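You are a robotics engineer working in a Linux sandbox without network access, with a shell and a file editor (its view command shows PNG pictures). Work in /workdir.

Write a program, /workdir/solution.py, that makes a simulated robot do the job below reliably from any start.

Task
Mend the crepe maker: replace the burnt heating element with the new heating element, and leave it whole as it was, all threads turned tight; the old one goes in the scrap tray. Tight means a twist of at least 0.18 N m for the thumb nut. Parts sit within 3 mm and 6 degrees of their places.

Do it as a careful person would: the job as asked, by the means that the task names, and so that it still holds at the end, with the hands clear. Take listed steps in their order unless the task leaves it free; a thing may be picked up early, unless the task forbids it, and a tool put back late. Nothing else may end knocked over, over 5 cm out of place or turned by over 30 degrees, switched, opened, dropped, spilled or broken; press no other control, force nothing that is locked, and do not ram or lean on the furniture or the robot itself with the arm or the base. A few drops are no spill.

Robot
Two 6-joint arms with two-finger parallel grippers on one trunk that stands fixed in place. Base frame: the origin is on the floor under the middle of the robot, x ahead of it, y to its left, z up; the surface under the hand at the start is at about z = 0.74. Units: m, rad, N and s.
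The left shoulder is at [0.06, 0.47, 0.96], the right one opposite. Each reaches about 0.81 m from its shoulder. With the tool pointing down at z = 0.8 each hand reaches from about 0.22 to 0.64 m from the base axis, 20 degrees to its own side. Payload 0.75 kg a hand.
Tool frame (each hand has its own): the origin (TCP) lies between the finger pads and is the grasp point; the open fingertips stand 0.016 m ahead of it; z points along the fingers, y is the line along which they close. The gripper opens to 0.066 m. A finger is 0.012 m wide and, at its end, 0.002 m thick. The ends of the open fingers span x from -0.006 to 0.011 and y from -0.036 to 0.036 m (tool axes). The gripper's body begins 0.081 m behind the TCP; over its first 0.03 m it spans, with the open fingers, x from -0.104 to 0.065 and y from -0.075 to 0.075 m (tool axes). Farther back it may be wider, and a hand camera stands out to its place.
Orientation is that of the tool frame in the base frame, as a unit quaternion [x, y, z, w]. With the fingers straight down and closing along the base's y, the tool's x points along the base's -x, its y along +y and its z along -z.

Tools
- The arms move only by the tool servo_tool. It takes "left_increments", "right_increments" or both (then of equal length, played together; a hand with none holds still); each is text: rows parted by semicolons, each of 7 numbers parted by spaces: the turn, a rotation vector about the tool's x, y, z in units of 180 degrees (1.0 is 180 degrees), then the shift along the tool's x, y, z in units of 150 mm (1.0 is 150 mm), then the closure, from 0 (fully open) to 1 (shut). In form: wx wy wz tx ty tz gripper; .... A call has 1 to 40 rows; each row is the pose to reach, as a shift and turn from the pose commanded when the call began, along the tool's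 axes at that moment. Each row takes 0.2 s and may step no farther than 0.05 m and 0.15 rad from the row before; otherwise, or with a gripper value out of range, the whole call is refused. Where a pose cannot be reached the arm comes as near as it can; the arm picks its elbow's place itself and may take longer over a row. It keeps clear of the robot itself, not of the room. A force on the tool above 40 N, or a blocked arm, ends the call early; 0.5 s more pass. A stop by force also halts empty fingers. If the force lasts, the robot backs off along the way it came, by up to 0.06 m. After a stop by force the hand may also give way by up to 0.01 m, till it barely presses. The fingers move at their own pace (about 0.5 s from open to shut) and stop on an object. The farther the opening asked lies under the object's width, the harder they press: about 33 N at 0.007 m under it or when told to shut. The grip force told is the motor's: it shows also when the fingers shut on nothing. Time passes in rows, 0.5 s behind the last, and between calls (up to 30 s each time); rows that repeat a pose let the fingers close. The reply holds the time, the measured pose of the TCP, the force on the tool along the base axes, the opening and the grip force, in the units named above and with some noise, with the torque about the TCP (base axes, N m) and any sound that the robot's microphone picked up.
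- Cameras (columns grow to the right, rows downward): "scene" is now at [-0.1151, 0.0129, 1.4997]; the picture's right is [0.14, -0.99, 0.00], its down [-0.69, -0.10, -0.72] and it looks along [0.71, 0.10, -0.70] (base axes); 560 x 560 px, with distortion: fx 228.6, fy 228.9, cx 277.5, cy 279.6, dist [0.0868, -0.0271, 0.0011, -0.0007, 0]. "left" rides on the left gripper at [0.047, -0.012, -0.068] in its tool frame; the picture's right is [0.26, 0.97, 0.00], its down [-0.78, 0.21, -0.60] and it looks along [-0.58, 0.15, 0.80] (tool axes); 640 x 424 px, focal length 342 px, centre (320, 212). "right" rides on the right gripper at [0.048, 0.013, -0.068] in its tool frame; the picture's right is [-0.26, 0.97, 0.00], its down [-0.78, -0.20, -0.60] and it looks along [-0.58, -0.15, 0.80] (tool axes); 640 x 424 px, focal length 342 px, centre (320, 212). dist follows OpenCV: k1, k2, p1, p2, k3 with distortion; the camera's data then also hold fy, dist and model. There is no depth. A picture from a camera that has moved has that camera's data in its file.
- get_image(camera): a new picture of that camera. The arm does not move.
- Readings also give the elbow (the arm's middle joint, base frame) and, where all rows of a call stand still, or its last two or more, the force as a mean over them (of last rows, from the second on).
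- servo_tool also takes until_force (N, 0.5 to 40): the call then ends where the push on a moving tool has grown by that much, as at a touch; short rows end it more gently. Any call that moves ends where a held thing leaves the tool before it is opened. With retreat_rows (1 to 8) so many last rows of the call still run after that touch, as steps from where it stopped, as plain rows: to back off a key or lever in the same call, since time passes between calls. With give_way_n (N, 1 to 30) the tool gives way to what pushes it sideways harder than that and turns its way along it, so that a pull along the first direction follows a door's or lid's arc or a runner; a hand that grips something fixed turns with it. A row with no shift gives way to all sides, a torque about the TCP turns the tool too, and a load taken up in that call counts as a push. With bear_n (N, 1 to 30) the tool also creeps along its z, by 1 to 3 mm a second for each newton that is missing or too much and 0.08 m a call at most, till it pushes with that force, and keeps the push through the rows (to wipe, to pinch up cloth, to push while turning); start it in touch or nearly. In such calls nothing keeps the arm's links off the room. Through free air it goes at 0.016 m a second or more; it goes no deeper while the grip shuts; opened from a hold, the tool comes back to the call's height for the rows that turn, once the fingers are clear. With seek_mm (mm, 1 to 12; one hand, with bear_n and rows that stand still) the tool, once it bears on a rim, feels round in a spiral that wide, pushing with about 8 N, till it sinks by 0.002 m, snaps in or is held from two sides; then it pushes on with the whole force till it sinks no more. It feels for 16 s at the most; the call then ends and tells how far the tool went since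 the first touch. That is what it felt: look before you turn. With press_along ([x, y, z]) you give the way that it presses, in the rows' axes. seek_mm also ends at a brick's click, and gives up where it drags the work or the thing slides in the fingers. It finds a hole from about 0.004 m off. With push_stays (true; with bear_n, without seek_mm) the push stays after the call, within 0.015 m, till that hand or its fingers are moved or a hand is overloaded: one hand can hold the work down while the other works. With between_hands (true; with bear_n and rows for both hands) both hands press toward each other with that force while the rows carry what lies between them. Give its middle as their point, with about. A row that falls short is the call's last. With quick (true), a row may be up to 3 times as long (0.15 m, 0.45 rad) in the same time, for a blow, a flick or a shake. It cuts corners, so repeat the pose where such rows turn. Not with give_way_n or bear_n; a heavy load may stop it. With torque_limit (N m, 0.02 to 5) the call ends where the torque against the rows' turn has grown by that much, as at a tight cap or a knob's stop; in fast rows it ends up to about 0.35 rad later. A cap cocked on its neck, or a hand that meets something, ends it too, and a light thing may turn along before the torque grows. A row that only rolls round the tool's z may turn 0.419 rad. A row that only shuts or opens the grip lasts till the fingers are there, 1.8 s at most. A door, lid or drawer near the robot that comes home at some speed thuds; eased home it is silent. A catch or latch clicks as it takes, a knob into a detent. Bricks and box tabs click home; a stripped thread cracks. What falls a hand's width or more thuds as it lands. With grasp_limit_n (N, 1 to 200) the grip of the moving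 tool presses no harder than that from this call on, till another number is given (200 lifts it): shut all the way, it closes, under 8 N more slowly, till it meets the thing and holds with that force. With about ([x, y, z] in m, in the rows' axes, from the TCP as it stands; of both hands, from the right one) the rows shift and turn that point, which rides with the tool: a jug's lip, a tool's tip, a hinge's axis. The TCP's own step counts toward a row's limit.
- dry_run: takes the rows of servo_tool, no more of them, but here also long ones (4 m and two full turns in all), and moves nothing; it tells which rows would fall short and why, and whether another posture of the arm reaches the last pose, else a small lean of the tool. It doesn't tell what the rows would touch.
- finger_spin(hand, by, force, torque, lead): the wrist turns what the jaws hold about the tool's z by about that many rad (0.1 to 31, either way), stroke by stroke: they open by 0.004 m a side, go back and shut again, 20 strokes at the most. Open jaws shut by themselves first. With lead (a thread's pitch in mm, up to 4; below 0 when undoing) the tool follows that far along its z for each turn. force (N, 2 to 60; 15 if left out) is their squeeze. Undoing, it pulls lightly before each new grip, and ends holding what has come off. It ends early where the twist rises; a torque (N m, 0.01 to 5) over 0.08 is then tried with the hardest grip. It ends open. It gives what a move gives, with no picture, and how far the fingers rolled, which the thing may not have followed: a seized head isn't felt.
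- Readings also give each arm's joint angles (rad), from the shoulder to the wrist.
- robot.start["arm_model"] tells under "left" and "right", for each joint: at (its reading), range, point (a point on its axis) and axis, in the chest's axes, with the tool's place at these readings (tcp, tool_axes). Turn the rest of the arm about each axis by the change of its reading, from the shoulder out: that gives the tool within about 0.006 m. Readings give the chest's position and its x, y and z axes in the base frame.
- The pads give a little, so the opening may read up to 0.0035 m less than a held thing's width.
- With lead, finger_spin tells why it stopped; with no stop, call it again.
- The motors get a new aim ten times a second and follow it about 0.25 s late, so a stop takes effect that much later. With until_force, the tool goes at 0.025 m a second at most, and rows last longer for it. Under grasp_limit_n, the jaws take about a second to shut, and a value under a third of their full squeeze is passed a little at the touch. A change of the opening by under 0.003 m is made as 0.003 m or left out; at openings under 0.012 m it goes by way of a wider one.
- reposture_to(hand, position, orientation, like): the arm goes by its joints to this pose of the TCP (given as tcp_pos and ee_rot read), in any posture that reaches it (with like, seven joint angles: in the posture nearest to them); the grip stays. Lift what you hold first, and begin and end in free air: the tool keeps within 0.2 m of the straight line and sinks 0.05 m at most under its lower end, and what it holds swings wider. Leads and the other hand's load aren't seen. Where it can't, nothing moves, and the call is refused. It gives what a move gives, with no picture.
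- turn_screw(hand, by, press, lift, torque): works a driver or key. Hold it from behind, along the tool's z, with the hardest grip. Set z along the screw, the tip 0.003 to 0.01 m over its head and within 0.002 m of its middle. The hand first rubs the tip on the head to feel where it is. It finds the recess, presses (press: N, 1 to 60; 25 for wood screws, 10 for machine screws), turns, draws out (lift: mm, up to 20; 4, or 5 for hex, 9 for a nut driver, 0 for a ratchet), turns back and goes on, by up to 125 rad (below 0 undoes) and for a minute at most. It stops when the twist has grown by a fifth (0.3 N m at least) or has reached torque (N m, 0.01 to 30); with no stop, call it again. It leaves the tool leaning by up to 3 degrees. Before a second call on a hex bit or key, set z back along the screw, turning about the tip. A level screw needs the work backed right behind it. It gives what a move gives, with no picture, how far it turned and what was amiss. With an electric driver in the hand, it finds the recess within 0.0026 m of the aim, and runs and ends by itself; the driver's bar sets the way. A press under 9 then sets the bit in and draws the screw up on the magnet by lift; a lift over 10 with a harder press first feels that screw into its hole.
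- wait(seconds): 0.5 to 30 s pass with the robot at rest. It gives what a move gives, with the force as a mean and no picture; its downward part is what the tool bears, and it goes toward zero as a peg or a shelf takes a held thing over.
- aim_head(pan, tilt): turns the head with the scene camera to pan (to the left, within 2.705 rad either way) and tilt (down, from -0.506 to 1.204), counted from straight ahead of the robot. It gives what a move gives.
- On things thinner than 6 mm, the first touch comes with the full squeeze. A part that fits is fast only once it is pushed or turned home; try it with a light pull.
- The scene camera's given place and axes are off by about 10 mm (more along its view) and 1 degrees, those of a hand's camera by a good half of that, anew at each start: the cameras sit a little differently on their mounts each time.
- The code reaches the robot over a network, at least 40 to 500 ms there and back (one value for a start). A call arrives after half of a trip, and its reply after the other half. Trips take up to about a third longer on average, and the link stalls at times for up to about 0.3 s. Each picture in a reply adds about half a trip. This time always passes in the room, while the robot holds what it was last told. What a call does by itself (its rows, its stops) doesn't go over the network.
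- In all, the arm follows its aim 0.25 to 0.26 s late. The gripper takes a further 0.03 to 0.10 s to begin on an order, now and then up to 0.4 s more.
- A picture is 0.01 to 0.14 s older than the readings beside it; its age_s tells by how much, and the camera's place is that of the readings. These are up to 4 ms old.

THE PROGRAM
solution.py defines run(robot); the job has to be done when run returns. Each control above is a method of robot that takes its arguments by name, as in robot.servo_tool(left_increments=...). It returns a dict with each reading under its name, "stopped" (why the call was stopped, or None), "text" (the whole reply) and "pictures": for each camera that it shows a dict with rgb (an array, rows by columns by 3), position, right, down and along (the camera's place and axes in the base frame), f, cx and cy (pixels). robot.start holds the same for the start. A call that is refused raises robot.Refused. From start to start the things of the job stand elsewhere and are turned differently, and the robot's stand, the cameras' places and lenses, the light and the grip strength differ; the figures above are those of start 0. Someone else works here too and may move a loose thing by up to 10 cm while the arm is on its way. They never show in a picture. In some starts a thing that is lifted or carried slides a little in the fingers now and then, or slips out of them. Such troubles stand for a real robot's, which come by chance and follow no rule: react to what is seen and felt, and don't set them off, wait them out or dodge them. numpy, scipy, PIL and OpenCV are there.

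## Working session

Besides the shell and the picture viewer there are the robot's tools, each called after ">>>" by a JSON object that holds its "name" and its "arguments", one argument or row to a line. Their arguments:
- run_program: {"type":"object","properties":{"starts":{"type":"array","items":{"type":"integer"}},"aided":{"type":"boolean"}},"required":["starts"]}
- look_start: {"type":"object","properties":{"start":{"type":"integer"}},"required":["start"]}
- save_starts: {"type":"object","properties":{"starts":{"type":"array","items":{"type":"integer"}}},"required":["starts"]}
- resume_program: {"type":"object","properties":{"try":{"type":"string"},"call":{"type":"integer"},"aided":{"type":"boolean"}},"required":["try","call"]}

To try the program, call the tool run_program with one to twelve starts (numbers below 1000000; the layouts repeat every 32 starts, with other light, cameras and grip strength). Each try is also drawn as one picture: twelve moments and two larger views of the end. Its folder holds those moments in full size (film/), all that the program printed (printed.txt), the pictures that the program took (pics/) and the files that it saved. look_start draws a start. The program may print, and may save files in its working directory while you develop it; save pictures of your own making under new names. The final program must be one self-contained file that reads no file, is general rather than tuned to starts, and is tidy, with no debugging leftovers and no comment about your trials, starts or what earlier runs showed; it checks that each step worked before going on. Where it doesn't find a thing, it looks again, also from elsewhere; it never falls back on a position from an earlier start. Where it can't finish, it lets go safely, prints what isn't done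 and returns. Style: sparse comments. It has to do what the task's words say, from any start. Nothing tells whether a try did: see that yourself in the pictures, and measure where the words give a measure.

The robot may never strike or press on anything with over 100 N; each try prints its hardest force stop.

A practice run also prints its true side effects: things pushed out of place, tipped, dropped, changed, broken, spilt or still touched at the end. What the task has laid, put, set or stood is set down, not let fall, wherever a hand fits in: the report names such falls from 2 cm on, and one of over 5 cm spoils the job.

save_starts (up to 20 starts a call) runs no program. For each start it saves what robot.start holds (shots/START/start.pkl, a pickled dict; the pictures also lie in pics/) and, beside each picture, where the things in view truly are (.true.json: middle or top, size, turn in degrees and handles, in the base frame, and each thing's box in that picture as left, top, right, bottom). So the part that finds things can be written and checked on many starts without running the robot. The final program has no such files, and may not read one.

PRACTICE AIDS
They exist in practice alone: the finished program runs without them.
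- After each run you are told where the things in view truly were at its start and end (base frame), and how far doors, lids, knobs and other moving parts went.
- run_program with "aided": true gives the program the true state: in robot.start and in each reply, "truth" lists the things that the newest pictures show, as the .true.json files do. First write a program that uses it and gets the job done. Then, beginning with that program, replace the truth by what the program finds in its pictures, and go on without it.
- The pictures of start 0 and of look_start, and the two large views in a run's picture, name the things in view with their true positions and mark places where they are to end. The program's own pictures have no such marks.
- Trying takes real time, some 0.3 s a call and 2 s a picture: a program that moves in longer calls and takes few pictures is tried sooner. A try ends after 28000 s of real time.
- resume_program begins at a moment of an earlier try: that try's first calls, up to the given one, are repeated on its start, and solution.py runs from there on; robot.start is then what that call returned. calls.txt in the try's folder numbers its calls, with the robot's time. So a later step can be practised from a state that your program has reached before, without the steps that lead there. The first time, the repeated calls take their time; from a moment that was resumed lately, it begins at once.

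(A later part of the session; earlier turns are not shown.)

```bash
                ('draw the maker within reach', self.draw_near),
                ('lay the new element ready', lambda: self.transfer(self.new, [self.new.park])),
                ('take the left thumb nut off', lambda: self.remove(left)),
                ('take the right thumb nut off', lambda: self.remove(right)),
                ('lift the plate off', self.plate_off),
                ('take the inner thumb nut off', lambda: self.remove(inner)),
                ('take the clamp bar off', lambda: self.remove(self.bar)),
                ('pull the burnt element out', lambda: self.remove(self.old)),
                ('plug the new element in', self.plug_in),
                ('put the clamp bar back', self.bar_on),
                ('screw the inner thumb nut tight', lambda: self.screw_on(inner)),
                ('put the plate back', self.plate_on),
                ('screw the left thumb nut tight', lambda: self.screw_on(left)),
                ('screw the right thumb nut tight', lambda: self.screw_on(right)),
                ('lay the burnt element in the scrap tray', self.scrap),
                ('slide the maker back', self.slide_back),
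                ('take the hands away', lambda: self.rest(*self.arms))]

    def back_off(self):
        """After a mishap: stops pressing, opens empty hands and lifts them clear."""
        self.rig.ease(*self.arms)
        if all(arm.load for arm in self.arms):
            return
        for arm in self.arms:
            if arm.load is self.plate:
                arm.line(up(TABLE + 0.005 - arm.load_pose[2, 3]) @ arm.pose, step=0.008)
                arm.load = None
            if not arm.load and arm.grip > 0.9:
                arm.fingers(OPEN if arm.opening > 0.045 else 0.048)
            if arm.pose[2, 3] < CLEAR - 0.01:
                self.rig.play({arm: arm.path([raised(arm.pose)])})
EOF
cat > src/90_run.py <<'EOF'


def run(robot):
    job = Job(robot)
    steps = job.steps()
    while steps:
        for attempt in range(4):
            try:
                if attempt:
                    job.back_off()
                steps[0][1]()
                break
            except (Trouble, robot.Refused) as trouble:
                print('%s: %s' % (steps[0][0], trouble))
        else:
            break
        steps.pop(0)
    print('Not done: ' + '; '.join(name for name, _ in steps) if steps else 'Done.')
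EOF
cat > devrun.py <<'EOF'


RESUME = @RESUME@
def run(robot):
    import traceback
    job = Job(robot); rig = job.rig
    steps = job.steps(); first, last = 0, @LAST@
    if RESUME:
        first = RESUME[1]; load_state(job, '/workdir/runs/%s_start%d/state_%d.pkl' % (RESUME[0], START, first))
    for k in range(first, min(last, len(steps))):
        name, step = steps[k]
        for attempt in range(@TRIES@):
            try:
                if attempt: job.back_off()
                step(); break
            except (Trouble, robot.Refused) as t:
                say('!! %s: %s (call %d)' % (name, t, NCALL[0]))
            except Exception:
                say(traceback.format_exc()); return
        else:
            return
        dump_state(job, k + 1)
    print('end', NCALL[0], rig.now['clock'], int(time.time() - T0))
EOF
cat > build.sh <<'EOF'
#!/bin/bash
# usage: build.sh LAST TRIES [RESUME]   e.g. build.sh 99 3 "('020',5)"
cd /workdir/dev
( cat src/[0-8]*.py devhead.py; sed "s/@LAST@/$1/; s/@TRIES@/$2/; s/@RESUME@/${3:-None}/" devrun.py ) > ../solution.py
python3 -m py_compile ../solution.py
EOF
chmod +x build.sh
python3 - <<'EOF'
p='/workdir/dev/devhead.py'; s=open(p).read()
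s=s.replace("    if 'left_tcp_pos' in r: self.now = r\n","    self.now = {**self.now, **r}\n")
s=s.replace("r['stopped'] or ''","r.get('stopped') or ''")
s=s.replace("    NPIC[0] += 1\n","    NPIC[0] += 1; self.now = {**self.now, **r}\n    if NPIC[0] == 1: log(list(r))\n")
s=s.replace("pickle.dump(dict(pic=r['pictures'][camera],","pickle.dump(dict(pic={**r['pictures'][camera], 'rgb': cv2.imencode('.jpg', r['pictures'][camera]['rgb'], [1, 95])[1]}, anchor=self.anchor,")
a=s.index("def dump_state"); b=s.index("def things")
s=s[:a]+'''def dump_state(job, name):
    rig = job.rig; plain = lambda o: {k: (v.name if k == 'load' and v else v) for k, v in vars(o).items() if k not in ('rig', 'shape', 'foot', 'grips', 'turns', 'seat', 'spot', 'width', 'weight')}
    st = dict(arms={h: plain(getattr(rig, h)) for h in SIDE}, parts={p.name: plain(p) for p in job.parts}, home=job.home, table=job.table and vars(job.table), call=NCALL[0], rig={k: getattr(rig, k) for k in ('state', 'doubt', 'anchor')})
    pickle.dump(st, open('state_%s.pkl' % name, 'wb')); log('STATE', name, 'call', NCALL[0], 'rt', int(time.time() - T0))
def load_state(job, path):
    st = pickle.load(open(path, 'rb')); rig = job.rig
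    for h in SIDE:
        arm = getattr(rig, h); vars(arm).update(st['arms'][h])
        arm.load = next((p for p in job.parts if p.name == arm.load), None)
    vars(rig).update(st['rig']); job.home = st['home']; job.table = Table.__new__(Table); vars(job.table).update(st['table'])
    for p in job.parts: vars(p).update(st['parts'][p.name])
    NCALL[0] = st['call']
'''+s[b:]
s=s.replace("def say(*a):\n    print(*a); log(*a)","def say(*a):\n    log('**', *a)\n    if str(a[0]).startswith(('!!', 'Trace')): print(*a)")
open(p,'w').write(s)
p='/workdir/dev/lib.py'; s=open(p).read()
s=s.replace("def load(run,k): return pickle.load(open(f'/workdir/runs/{run}/v{k:03d}.pkl','rb'))","""def load(run,k):
    d=pickle.load(open(f'/workdir/runs/{run}/v{k:03d}.pkl','rb'))
    if d['pic']['rgb'].ndim<3: d['pic']['rgb']=cv2.imdecode(d['pic']['rgb'],1)
    return d
log=say=lambda *a:None
def mmdeg(T): return np.round(twist(T) * [1e3, 1e3, 1e3, 1 / DEG, 1 / DEG, 1 / DEG], 1)""")
open(p,'w').write(s)
EOF
df -h /workdir | tail -1; du -sh /workdir/runs; ls /workdir/runs/014_start14/pics | head -3;  ls /workdir/runs/014_start14/pics | wc -l; du -sh /workdir/runs/014_start14/pics
```

```text
/dev/vda        252G  2.5G   79G   4% /
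764M	/workdir/runs
226_left.json
226_left.png
227_left.json
178
30M	/workdir/runs/014_start14/pics
```

```bash
cd /workdir/dev; ls -la . src; wc -l src/*; cat build.sh; cat devhead.py; cat devrun.py
```

```text
.:
total 424
drwxr-xr-x 5 agent agent   4096 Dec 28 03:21 .
drwxr-xr-x 8 agent agent   4096 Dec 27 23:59 ..
-rw-r--r-- 1 agent agent   1826 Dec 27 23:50 ba.py
-rw-r--r-- 1 agent agent   2734 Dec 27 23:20 base0.py
-rw-r--r-- 1 agent agent   5972 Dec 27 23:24 base1.py
-rwxr-xr-x 1 agent agent    255 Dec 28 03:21 build.sh
-rw-r--r-- 1 agent agent   4070 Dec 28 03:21 devhead.py
-rw-r--r-- 1 agent agent    807 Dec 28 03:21 devrun.py
-rw-r--r-- 1 agent agent  11185 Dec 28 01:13 e.py
-rw-r--r-- 1 agent agent   8280 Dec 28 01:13 ecommon.py
-rwxr-xr-x 1 agent agent    210 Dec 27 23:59 exp.sh
-rw-r--r-- 1 agent agent   1975 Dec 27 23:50 fing.py
-rw-r--r-- 1 agent agent   1828 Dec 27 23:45 fric.py
-rw-r--r-- 1 agent agent   2012 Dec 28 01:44 inner.py
-rw-r--r-- 1 agent agent   1445 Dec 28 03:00 inner2.py
-rw-r--r-- 1 agent agent    730 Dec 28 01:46 k.py
-rw-r--r-- 1 agent agent   1182 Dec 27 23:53 kerr.py
-rw-r--r-- 1 agent agent   1075 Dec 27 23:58 kerr2.py
-rw-r--r-- 1 agent agent    687 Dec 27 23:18 kin.py
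-rw-r--r-- 1 agent agent   1238 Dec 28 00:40 lay.py
-rw-r--r-- 1 agent agent   2542 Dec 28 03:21 lib.py
-rw-r--r-- 1 agent agent 244154 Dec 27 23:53 mk.pkl
-rw-r--r-- 1 agent agent   2989 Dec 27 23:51 mk.py
-rw-r--r-- 1 agent agent    640 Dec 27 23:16 mont.py
-rw-r--r-- 1 agent agent   2837 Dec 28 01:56 sim.py
drwxr-xr-x 2 agent agent   4096 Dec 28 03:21 src
drwxr-xr-x 2 agent agent   4096 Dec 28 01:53 src_old
drwxr-xr-x 2 agent agent   4096 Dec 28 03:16 src_v2
-rw-r--r-- 1 agent agent    437 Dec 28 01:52 stiff.py
-rw-r--r-- 1 agent agent    625 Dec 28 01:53 t1.py
-rw-r--r-- 1 agent agent    269 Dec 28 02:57 t2.py
-rw-r--r-- 1 agent agent    662 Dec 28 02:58 t3.py
-rw-r--r-- 1 agent agent   1307 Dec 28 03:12 t4.py
-rw-r--r-- 1 agent agent    703 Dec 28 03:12 t5.py
-rw-r--r-- 1 agent agent   1958 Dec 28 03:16 t6.py
-rw-r--r-- 1 agent agent    666 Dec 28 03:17 t7.py
-rw-r--r-- 1 agent agent    688 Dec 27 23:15 tab.py
-rw-r--r-- 1 agent agent   1256 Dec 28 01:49 tab2.py
-rw-r--r-- 1 agent agent    529 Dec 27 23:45 vm.py
-rw-r--r-- 1 agent agent   7090 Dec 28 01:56 x1.py
-rw-r--r-- 1 agent agent    407 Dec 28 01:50 z.py

src:
total 116
drwxr-xr-x 2 agent agent  4096 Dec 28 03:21 .
drwxr-xr-x 5 agent agent  4096 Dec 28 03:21 ..
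-rw-r--r-- 1 agent agent  1477 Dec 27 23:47 00_head.py
-rw-r--r-- 1 agent agent  1851 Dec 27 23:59 10_kin.py
-rw-r--r-- 1 agent agent 14032 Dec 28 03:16 20_vision.py
-rw-r--r-- 1 agent agent  3309 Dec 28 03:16 30_shapes.py
-rw-r--r-- 1 agent agent 12778 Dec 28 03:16 40_arm.py
-rw-r--r-- 1 agent agent  3856 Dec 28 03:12 45_table.py
-rw-r--r-- 1 agent agent  8487 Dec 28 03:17 50_planner.py
-rw-r--r-- 1 agent agent  8093 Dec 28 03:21 55_looking.py
-rw-r--r-- 1 agent agent 10411 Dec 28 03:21 60_handling.py
-rw-r--r-- 1 agent agent  5192 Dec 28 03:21 65_nuts.py
-rw-r--r-- 1 agent agent 13838 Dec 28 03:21 70_job.py
-rw-r--r-- 1 agent agent   496 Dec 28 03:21 90_run.py
   83 src/00_head.py
   50 src/10_kin.py
  273 src/20_vision.py
  102 src/30_shapes.py
  303 src/40_arm.py
   77 src/45_table.py
  149 src/50_planner.py
  151 src/55_looking.py
  212 src/60_handling.py
  117 src/65_nuts.py
  304 src/70_job.py
   18 src/90_run.py
 1839 total
#!/bin/bash
# usage: build.sh LAST TRIES [RESUME]   e.g. build.sh 99 3 "('020',5)"
cd /workdir/dev
( cat src/[0-8]*.py devhead.py; sed "s/@LAST@/$1/; s/@TRIES@/$2/; s/@RESUME@/${3:-None}/" devrun.py ) > ../solution.py
python3 -m py_compile ../solution.py


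# ---------------------------------------------------------------- development only
import pickle, os, time
np.set_printoptions(precision=4, suppress=True, linewidth=200)
LOGF = open('log.txt', 'a'); LOG = []; NPIC = [0]
def log(*a):
    print(*a, file=LOGF, flush=True)
def say(*a):
    log('**', *a)
    if str(a[0]).startswith(('!!', 'Trace')): print(*a)
def extra(r):
    return ' | '.join(l for l in r['text'].split('\n') if not l.startswith(('left_', 'right_', 'chest', 'head', 'clock')) and 'joints allow' not in l)
def mmdeg(T):
    return np.round(twist(T) * [1e3, 1e3, 1e3, 1 / DEG, 1 / DEG, 1 / DEG], 1)
NCALL = [0]; T0 = time.time()
START = int(os.getcwd().split('start')[-1]) if 'start' in os.getcwd() else -1
def _call(self, tool, **kw):
    r = getattr(self.robot, tool)(**kw); NCALL[0] += 1
    self.now = {**self.now, **r}
    hs = [h for h in SIDE if h + '_increments' in kw or kw.get('hand') == h] or (list(SIDE) if tool == 'wait' else [])
    opts = {k: (v if 'incr' not in k else v.count(';') + 1) for k, v in kw.items()}
    s = '#%d %.1f %s %s' % (NCALL[0], r.get('clock', 0), tool[:6], ' '.join('%s=%s' % (k.replace('_increments', ''), v) for k, v in opts.items()))
    for h in hs:
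        a = getattr(self, h)
        s += ' %s%s F%s T%s op %.1f/%.0f' % (h[0].upper(), np.round(a.pose[:3, 3] * 1e3, 1), r[h + '_force'], r[h + '_wrist_torque'], r[h + '_opening'] * 1e3, r[h + '_grip_force'])
    log(s, r.get('stopped') or '', extra(r), 'rt%d' % (time.time() - T0))
    return r
Rig.call = _call
def _picture(self, camera):
    r = self.robot.get_image(camera=camera); NCALL[0] += 1
    NPIC[0] += 1; self.now = {**self.now, **r}
    if NPIC[0] == 1: log(list(r))
    arm = getattr(self, camera, None)
    pickle.dump(dict(pic={**r['pictures'][camera], 'rgb': cv2.imencode('.jpg', r['pictures'][camera]['rgb'], [1, 95])[1]}, anchor=self.anchor, cam=camera, last={k: v for k, v in self.now.items() if k != 'pictures'}, truth=r.get('truth'), call=NCALL[0],
                     mount=arm and arm.mount, error=arm and arm.error), open('v%03d.pkl' % NPIC[0], 'wb'))
    self.truth = r.get('truth')
    log('#%d pic %d %s' % (NCALL[0], NPIC[0], camera))
    return Picture(r['pictures'][camera])
Rig.picture = _picture
def dump_state(job, name):
    rig = job.rig; plain = lambda o: {k: (v.name if k == 'load' and v else v) for k, v in vars(o).items() if k not in ('rig', 'shape', 'foot', 'grips', 'turns', 'seat', 'spot', 'width', 'weight')}
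    st = dict(arms={h: plain(getattr(rig, h)) for h in SIDE}, parts={p.name: plain(p) for p in job.parts}, home=job.home, table=job.table and vars(job.table), call=NCALL[0], rig={k: getattr(rig, k) for k in ('state', 'doubt', 'anchor')})
    pickle.dump(st, open('state_%s.pkl' % name, 'wb')); log('STATE', name, 'call', NCALL[0], 'rt', int(time.time() - T0))
def load_state(job, path):
    st = pickle.load(open(path, 'rb')); rig = job.rig
    for h in SIDE:
        arm = getattr(rig, h); vars(arm).update(st['arms'][h])
        arm.load = next((p for p in job.parts if p.name == arm.load), None)
    vars(rig).update(st['rig']); job.home = st['home']; job.table = Table.__new__(Table); vars(job.table).update(st['table'])
    for p in job.parts: vars(p).update(st['parts'][p.name])
    NCALL[0] = st['call']
def things(rig, *names):
    return [t['centre'] + [t['yaw'], t['tilt']] for t in getattr(rig, 'truth', None) or [] if any(n in t['name'] for n in names) and 'centre' in t]
def truth(rig, name, t=None):
    return [flat(*x['centre'][:2], x['foot_top_z'][0], x['yaw'] * DEG) for x in (t or rig.truth) if x['name'] == name]

_play = Rig.play
def play(self, aims, free=False, **o):
    q0 = {a: (a.q, a.joints_of(a.aim)) for a in aims}
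    r = _play(self, aims, free, **o)
    with open('moves.pkl', 'ab') as f:
        for a, p in aims.items():
            pickle.dump(dict(call=NCALL[0], arm=a.name, free=free, q0=q0[a][0], aim0=q0[a][1], cmd=[inverse(a.side, T) for T in p if np.ndim(T)], q=a.q, F=a.read('force'), T=a.read('wrist_torque'), ok=r, op=a.opening), f)
    return r
Rig.play = play


RESUME = @RESUME@
def run(robot):
    import traceback
    job = Job(robot); rig = job.rig
    steps = job.steps(); first, last = 0, @LAST@
    if RESUME:
        first = RESUME[1]; load_state(job, '/workdir/runs/%s_start%d/state_%d.pkl' % (RESUME[0], START, first))
    for k in range(first, min(last, len(steps))):
        name, step = steps[k]
        for attempt in range(@TRIES@):
            try:
                if attempt: job.back_off()
                step(); break
            except (Trouble, robot.Refused) as t:
                say('!! %s: %s (call %d)' % (name, t, NCALL[0]))
            except Exception:
                say(traceback.format_exc()); return
        else:
            return
        dump_state(job, k + 1)
    print('end', NCALL[0], rig.now['clock'], int(time.time() - T0))
```

```bash
cd /workdir/dev; cat src/00_head* src/10_kin* src/20_vision*
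```

```text
"""Replaces the heating element of a crepe maker with two soft arms, guided by the hand cameras."""
import cv2
import numpy as np
from scipy.optimize import least_squares
from scipy.spatial.transform import Rotation

MM = 1e-3
DEG = np.pi / 180
TABLE = 0.74
SIDE = {'left': 1.0, 'right': -1.0}
X, Y, Z = np.eye(3)


# ---------------------------------------------------------------- poses

def tf(p=(0, 0, 0), w=(0, 0, 0)):
    T = np.eye(4)
    T[:3, :3] = cv2.Rodrigues(np.array(w, float))[0]
    T[:3, 3] = p
    return T


def inv(T):
    out = np.eye(4)
    out[:3, :3] = T[:3, :3].T
    out[:3, 3] = -T[:3, :3].T @ T[:3, 3]
    return out


def rx(a):
    return tf(w=(a, 0, 0))


def ry(a):
    return tf(w=(0, a, 0))


def rz(a):
    return tf(w=(0, 0, a))


def up(z):
    return tf((0, 0, z))


def rotvec(T):
    return Rotation.from_matrix(T[:3, :3]).as_rotvec()


def twist(T):
    return np.r_[T[:3, 3], rotvec(T)]


def apply(T, P):
    return np.asarray(P, float) @ T[:3, :3].T + T[:3, 3]


def norm(v):
    return np.linalg.norm(v, axis=-1)


def unit(v):
    return v / (norm(v)[..., None] + 1e-12)


def wrap(a):
    return (a + np.pi) % (2 * np.pi) - np.pi


def yaw_of(T):
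    return np.arctan2(T[1, 0] - T[0, 1], T[0, 0] + T[1, 1])


def tilt_of(T):
    return np.arccos(np.clip(abs(T[2, 2]), 0, 1))


def flat(x, y, z, yaw):
    return tf((x, y, z), (0, 0, yaw))


def blend(A, B, t):
    return tf((B - A)[:3, 3] * t) @ A @ tf(w=rotvec(inv(A) @ B) * t)


# ---------------------------------------------------------------- arm geometry

LOW = np.array([-3.0, -1.75, 0.2, -3.0, 0.12, -3.0])
HIGH = np.array([3.0, 1.2, 3.05, 3.0, 2.17, 3.0])
UPPER, FORE, HAND = np.array([0.05955, 0, 0.3]), 0.3, 0.1998


def shoulder(side):
    return np.array([0.06, 0.47 * side, 0.96])


def links(side, q):
    A = [tf(shoulder(side), (0, 0, -side * q[0]))]
    A.append(A[-1] @ ry(q[1]))
    A.append(A[-1] @ tf(UPPER, (0, q[2], 0)))
    A.append(A[-1] @ tf((0, 0, FORE), (0, 0, -side * q[3])))
    A.append(A[-1] @ ry(q[4]))
    A.append(A[-1] @ tf((0, 0, HAND), (0, 0, -side * q[5])))
    return A


def forward(side, q):
    return links(side, q)[-1]


def jacobian(side, q):
    A = links(side, q)
    axes = np.array([T[:3, 1] if i in (1, 2, 4) else -side * T[:3, 2] for i, T in enumerate(A)])
    return np.c_[np.cross(axes, [(A[-1] - T)[:3, 3] for T in A]), axes].T


def inverse(side, T):
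    """Joints for a tool pose, elbow up; NaN where the wrist is out of reach."""
    w = T[:3, 3] - HAND * T[:3, 2] - shoulder(side)
    upper, crook = norm(UPPER), np.arctan2(UPPER[0], UPPER[2])
    cosine = (w @ w - upper ** 2 - FORE ** 2) / (2 * upper * FORE)
    if abs(cosine) > 1:
        return np.full(6, np.nan)
    bend, waist = np.arccos(cosine), np.arctan2(w[1], w[0])
    lift = np.arctan2(norm(w[:2]), w[2]) - np.arctan2(FORE * np.sin(bend), upper + FORE * cosine) - crook
    R = inv(rz(waist) @ ry(lift + bend + crook)) @ T
    return np.array([-side * waist, lift, bend + crook, -side * np.arctan2(R[1, 2], R[0, 2]),
                     np.arccos(np.clip(R[2, 2], -1, 1)), -side * np.arctan2(R[2, 1], -R[2, 0])])


def down(p, yaw=0.0, pitch=0.0):
    """Fingers down. At yaw 0 they close along y and the camera looks along +x; pitch tips them that way."""
    return tf(p) @ rz(yaw) @ ry(np.pi - pitch)


# ---------------------------------------------------------------- fitting outlines to pictures

class Shape:
    """Outline samples and hiding solids of a rigid thing. Built in mm, kept in m."""

    def __init__(self, step=1.5):
        self.step, self.data, self.solids = step, np.zeros((0, 17)), []
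        self.weight = 1.0

    def curve(self, P, T, length, r=0.0, side=0, faces=None, own=-1):
        row = np.zeros((len(P), 17))
        row[:, :3], row[:, 3:6] = P * MM, T
        row[:, 6:11] = r * MM, side, own, length / len(P) * MM, self.weight
        if faces is not None:
            row[:, 11:] = np.ravel(faces)
        self.data = np.vstack([self.data, row])

    def join(self, other, shift=np.zeros(3)):
        data = other.data.copy()
        data[:, :3] += shift
        data[data[:, 8] >= 0, 8] += len(self.solids)
        self.data = np.vstack([self.data, data])
        self.solids += [(kind, a + shift, b + shift * (1 if kind == 'box' else Z)) for kind, a, b in other.solids]
        return self

    def line(self, a, b, **kw):
        a, b = np.array(a, float), np.array(b, float)
        n = max(2, int(norm(b - a) / self.step + 0.37))
        self.curve(a + np.outer((np.arange(n) + 0.5) / n, b - a), unit(b - a), norm(b - a), **kw)

    def circle(self, x, y, z, radius, span=(0, 2 * np.pi), **kw):
        length = radius * (span[1] - span[0])
        n = max(10, int(length / self.step + 0.37))
        a = span[0] + (np.arange(n) + 0.5) / n * (span[1] - span[0])
        c, s = np.cos(a), np.sin(a)
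        self.curve(np.c_[x + radius * c, y + radius * s, z + 0 * a], np.c_[-s, c, 0 * a], length, **kw)

    def box(self, lo, hi, r=0.0, foot=True):
        lo, hi = np.minimum(lo, hi).astype(float), np.maximum(lo, hi).astype(float)
        self.solids.append(('box', (lo + 0.3 + 0.3 * r) * MM, (hi - 0.3 - 0.3 * r) * MM))
        for k, i, j in ((0, 1, 2), (1, 2, 0), (2, 0, 1)):
            for si, sj in ((-1, -1), (-1, 1), (1, -1), (1, 1)):
                if not foot and ((i == 2 and si < 0) or (j == 2 and sj < 0)):
                    continue
                a = lo + r
                a[i], a[j] = (hi[i] - r if si > 0 else a[i]), (hi[j] - r if sj > 0 else a[j])
                b = a.copy()
                b[k] = hi[k] - r
                if r == 0:
                    self.line(a, b)
                    continue
                for side in (-1, 1):
                    self.line(a, b, r=r, side=side, faces=(si * np.eye(3)[i], sj * np.eye(3)[j]),
                              own=len(self.solids) - 1)

    def drum(self, x, y, r, z0, z1, foot=True, top=True):
        self.solids.append(('drum', np.array([x, y, z0 + 0.2]) * MM, np.array([r - 0.3, 0, z1 - 0.2]) * MM))
        for z in [z0] * foot + [z1] * top:
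            self.circle(x, y, z, r)
        for side in (-1, 1):
            self.line((x, y, z0), (x, y, z1), r=r, side=side, own=len(self.solids) - 1)

    def hides(self, P, eye, own=-1):
        hidden = np.zeros(len(P), bool)
        D = eye - P
        D[np.abs(D) < 1e-9] = 1e-9
        for k, (kind, a, b) in enumerate(self.solids):
            t0, t1 = (a - P) / D, (b - P) / D
            near, far = np.minimum(t0, t1), np.maximum(t0, t1)
            if kind == 'box':
                near, far = near.max(1), far.min(1)
            else:
                o, d = P[:, :2] - a[:2], D[:, :2]
                dd = (d * d).sum(1)
                mid = -(o * d).sum(1) / dd
                half2 = mid ** 2 - ((o * o).sum(1) - b[0] ** 2) / dd
                half = np.where(half2 > 0, np.sqrt(np.abs(half2)), -1.0)
                near, far = np.maximum(near[:, 2], mid - half), np.minimum(far[:, 2], mid + half)
            hidden |= (far > np.maximum(near, 0)) & (near < 1) & (own != k)
        return hidden

    def points(self, eye, rows=slice(None)):
        d = self.data[rows]
        P, T, r = d[:, :3], d[:, 3:6], d[:, 6]
        across = eye - P
        across -= T * (across * T).sum(1)[:, None]
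        sine = np.clip(r / (norm(across) + 1e-9), 0, 1)[:, None]
        across = unit(across)
        n = d[:, 7:8] * np.cross(T, across) * np.sqrt(1 - sine ** 2) + across * sine
        facing = ((n * d[:, 11:14]).sum(1) >= 0) & ((n * d[:, 14:17]).sum(1) >= 0)
        return P + r[:, None] * n, facing


class Picture:
    """A camera picture with its lens, edge maps and a mask of the pixels that may be used."""

    def __init__(self, raw):
        self.rgb = np.ascontiguousarray(raw['rgb'])
        self.K = np.array([[raw['f'], 0, raw['cx']], [0, raw.get('fy', raw['f']), raw['cy']], [0, 0, 1.0]])
        if 'dist' in raw:
            self.rgb = cv2.undistort(self.rgb, self.K, np.array(raw['dist'], float))
        self.h, self.w = self.rgb.shape[:2]
        self.pose = tf(raw['position'], Rotation.from_matrix(np.c_[raw['right'], raw['down'], raw['along']]).as_rotvec())
        level = np.percentile(self.rgb[..., 1], 80) + 10.0
        self.soft = cv2.GaussianBlur(np.sqrt((self.rgb.astype(np.float32) + 4) / level), (0, 0), 0.8)
        self.free = np.ones((self.h, self.w), np.uint8)
        self.maps = {}

    def project(self, P):
        return P[..., :2] / np.maximum(P[..., 2:], 1e-3) * self.K.diagonal()[:2] + self.K[:2, 2] - 0.5

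    def ray(self, uv):
        uv = np.asarray(uv, float)
        return np.concatenate([(uv + 0.5 - self.K[:2, 2]) / self.K.diagonal()[:2], np.ones_like(uv[..., :1])], -1)

    def on_level(self, uv, z):
        d = self.ray(uv) @ self.pose[:3, :3].T
        return self.pose[:3, 3] + d * ((z - self.pose[2, 3]) / np.minimum(d[..., 2:], -1e-3))

    def pixel(self, P):
        return self.project(apply(inv(self.pose), P))

    def usable(self, uv, margin=3):
        u, v = np.round(uv[..., 0]).astype(int), np.round(uv[..., 1]).astype(int)
        inside = (u >= margin) & (u < self.w - margin) & (v >= margin) & (v < self.h - margin)
        return inside & (self.free[np.clip(v, 0, self.h - 1), np.clip(u, 0, self.w - 1)] > 0)

    def sample(self, uv, image=None):
        uv = uv.astype(np.float32)
        return cv2.remap(self.soft if image is None else image, uv[..., 0], uv[..., 1], cv2.INTER_LINEAR,
                         borderMode=cv2.BORDER_REPLICATE)

    def edge_maps(self, blur):
        """Nearness to an edge, for each of twelve directions."""
        if blur not in self.maps:
            soft = cv2.GaussianBlur(self.soft, (0, 0), 0.6)
            gx, gy = cv2.Sobel(soft, -1, 1, 0, scale=0.125), cv2.Sobel(soft, -1, 0, 1, scale=0.125)
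            xx, yy, xy = (cv2.GaussianBlur(g.sum(2), (0, 0), 1) for g in (gx * gx, gy * gy, gx * gy))
            angle = 0.5 * np.arctan2(2 * xy, xx - yy)
            size = np.sqrt(np.hypot(xx - yy, 2 * xy))
            size = size ** 2 / (size ** 2 + 0.035 ** 2) * self.free
            grow = cv2.getStructuringElement(cv2.MORPH_ELLIPSE, (blur | 1, blur | 1))
            maps = []
            for k in range(12):
                m = (size * np.cos(angle - k * np.pi / 12) ** 24).astype(np.float32)
                m = cv2.GaussianBlur(cv2.dilate(m, grow), (0, 0), max(0.5, blur / 2.5))
                maps.append(np.pad((m - 0.6 * cv2.blur(m, (41, 41))) * self.free, 1))
            self.maps[blur] = np.array(maps)
        return self.maps[blur]

    def support(self, uv, normal, blur):
        k = np.round(np.arctan2(normal[..., 1], normal[..., 0]) * 12 / np.pi).astype(int) % 12
        u = np.clip(uv[..., 0] + 1.5, 0, self.w + 1).astype(int)
        v = np.clip(uv[..., 1] + 1.5, 0, self.h + 1).astype(int)
        return self.edge_maps(blur)[k, v, u]

    def edges_near(self, uv, normal, reach):
        """Offsets along the normals, and strengths, of the edges that cross them."""
        pitch = 0.5 if reach < 5 else 1.0
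        s = np.arange(-reach - 1.5, reach + 1.6, pitch)
        line = uv[:, None] + s[None, :, None] * normal[:, None]
        along = normal[:, None, ::-1] * (1, -1)
        profile = sum(self.sample(line + t * along) for t in (-1.5, 0, 1.5)) / 3
        g = norm(profile[:, 2:] - profile[:, :-2]) / (2 * pitch)
        a, b, c = g[:, :-2], g[:, 1:-1], g[:, 2:]
        peak = (b > a) & (b >= c) & (b > 0.012) & self.usable(line[:, 2:-2], 1)
        offset = s[2:-2] + pitch * np.clip(0.5 * (a - c) / np.minimum(a - 2 * b + c, -1e-9), -0.5, 0.5)
        return offset, np.where(peak, b ** 2 / (b ** 2 + 0.03 ** 2) * np.sqrt(b / (g.max(1)[:, None] + 1e-9)), 0)


def outline(pic, shape, T, others=(), spacing=3.0, margin=None):
    """The visible samples of a shape at pose T in the camera: rows, points, pixels, normals, weights."""
    eye = inv(T)[:3, 3]
    P, ok = shape.points(eye)
    C = apply(T, P)
    uv = pic.project(C)
    run = pic.project(C + shape.data[:, 9:10] * (shape.data[:, 3:6] @ T[:3, :3].T)) - uv
    length = np.minimum(norm(run), spacing)
    ok &= (C[:, 2] > 0.02) & (np.diff(np.floor(np.cumsum(length) / spacing + 1e-6), prepend=0) > 0)
    ok &= pic.usable(uv) if margin is None else (np.abs(uv - pic.K[:2, 2]) < pic.K[:2, 2] + margin).all(1)
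    rows = np.flatnonzero(ok)
    rows = rows[~shape.hides(P[rows], eye, shape.data[rows, 8])]
    for other, place in others:
        back = inv(place)
        rows = rows[~other.hides(apply(back, C[rows]), back[:3, 3])]
    return rows, P[rows], uv[rows], unit(run[rows])[:, ::-1] * (1, -1), shape.data[rows, 10]


class Fit:
    """A pose in a camera, how sure it is, and how much of the outline the picture bears out."""

    def __init__(self, T, info, share=0.0, count=0.0):
        self.T, self.info, self.share, self.count = T, info, share, count


def refine(pic, shape, T, spread, others=(), reaches=(12, 8, 5, 3, 2), prior=None):
    """Pulls the outline onto the picture's edges. spread: doubt of the prior along and about the shape's axes."""
    prior = T if prior is None else prior
    stiff = np.diag(1 / np.square(spread)) if np.ndim(spread) == 1 else spread
    fit = Fit(T, np.zeros((6, 6)))
    for reach in reaches:
        rows, P, uv, normal, weight = outline(pic, shape, T, others)
        if len(rows) < 6:
            return Fit(T, np.zeros((6, 6)))
        offset, strength = pic.edges_near(uv, normal, reach)
        for scale in (reach / 1.5, reach / 2.2, reach / 3, reach / 3):
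            C = apply(T, P)
            miss = offset - ((pic.project(C) - uv) * normal).sum(1)[:, None]
            vote = strength / (1 + (miss / scale) ** 2) ** 2
            best = vote.argmax(1)[:, None]
            miss, vote = np.take_along_axis(miss, best, 1)[:, 0], np.take_along_axis(vote, best, 1)[:, 0]
            slope = np.c_[normal, -(normal * C[:, :2]).sum(1) / C[:, 2]] * (pic.K[0, 0] / C[:, 2:]) @ T[:3, :3]
            J = np.c_[slope, np.cross(P, slope)]
            w = vote * weight / (1.0 + scale ** 2)
            info = J.T @ (J * w[:, None])
            step = np.linalg.solve(info + stiff, J.T @ (w * miss) - stiff @ twist(inv(prior) @ T))
            T = T @ tf(step[:3], step[3:])
        good = ((strength > 0.2) & (np.abs(miss[:, None] + offset - np.take_along_axis(offset, best, 1)) < 1.3)).any(1)
        fit = Fit(T, info, float(good @ weight / weight.sum()), float(good @ weight))
    return fit


def swing(pic, shape, T, others=(), reach=48, rolls=(0,), zooms=(1,), keep=3):
    """Poses that fit best when the camera is swung by up to reach pixels."""
    blur = 5 if reach > 20 else 3
    steps = np.arange(-reach, reach + 1, blur - 1.0)
    shifts = np.stack(np.meshgrid(steps, steps), -1).reshape(-1, 2)
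    rows, P, uv, normal, weight = outline(pic, shape, T, others, spacing=6.0, margin=60)
    if len(rows) < 6:
        return [T]
    C = apply(T, P)
    middle = unit(unit(C).mean(0))
    turns = Rotation.from_rotvec(np.c_[-shifts[:, 1], shifts[:, 0], 0 * shifts[:, 0]] / pic.K[0, 0]).as_matrix()
    found = []
    for roll in rolls:
        for zoom in zooms:
            move = tf(middle * (zoom - 1) * norm(C).mean(), middle * roll)
            score = pic.support(pic.project(apply(move, C) @ turns.transpose(0, 2, 1)), normal, blur) @ weight
            grid = score.reshape(len(steps), -1).astype(np.float32)
            for k in np.flatnonzero(grid == cv2.dilate(grid, np.ones((3, 3)))):
                found.append((score[k], k, move))
    found.sort(key=lambda f: -f[0])
    return [tf(w=Rotation.from_matrix(turns[k]).as_rotvec()) @ move @ T for _, k, move in found[:keep]]


def find(pic, shape, T, spread, others=(), reach=18):
    """Fits a shape that is expected near the pose T, given in the base frame like those of the things that hide it."""
    back = inv(pic.pose)
    T, others = back @ T, [(other, back @ P) for other, P in others]
    steps = np.arange(-(reach // 40), reach // 40 + 1)
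    starts = [T] + swing(pic, shape, T, others, reach, 0.06 * steps, 1 + 0.045 * steps, keep=len(steps) + 1)
    return max((refine(pic, shape, S, spread, others, prior=T) for S in starts), key=lambda f: f.count)


def scan(pic, shape, middle, size, yaws, blur, keep=5):
    """Level poses within size of the middle, at its height, that fit the picture best."""
    back = inv(pic.pose)
    pitch = (blur - 1) * max(apply(back, middle)[2], 0.1) / pic.K[0, 0]
    axes = [np.arange(-half, half + pitch, pitch) for half in np.broadcast_to(size, 2)]
    grid = np.stack(np.meshgrid(*axes, [0.0], indexing='ij'), -1).reshape(-1, 3)
    found = []
    for yaw in yaws:
        T = back @ flat(*middle, yaw)
        rows, P, uv, normal, weight = outline(pic, shape, T, spacing=4.0, margin=np.inf)
        few = slice(None, None, len(rows) // 90 + 1)
        C = (apply(T, P[few])[None] + (grid @ back[:3, :3].T)[:, None]).astype(np.float32)
        score = pic.support(pic.project(C), normal[few], blur) @ weight[few] / weight[few].sum()
        field = score.reshape(len(axes[0]), -1).astype(np.float32)
        peaks = np.flatnonzero(field == cv2.dilate(field, np.ones((5, 5))))
        found += [(score[k], flat(*(middle + grid[k]), yaw)) for k in peaks[np.argsort(-score[peaks])[:keep]]]
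    return [T for _, T in sorted(found, key=lambda f: -f[0])[:keep]]
```

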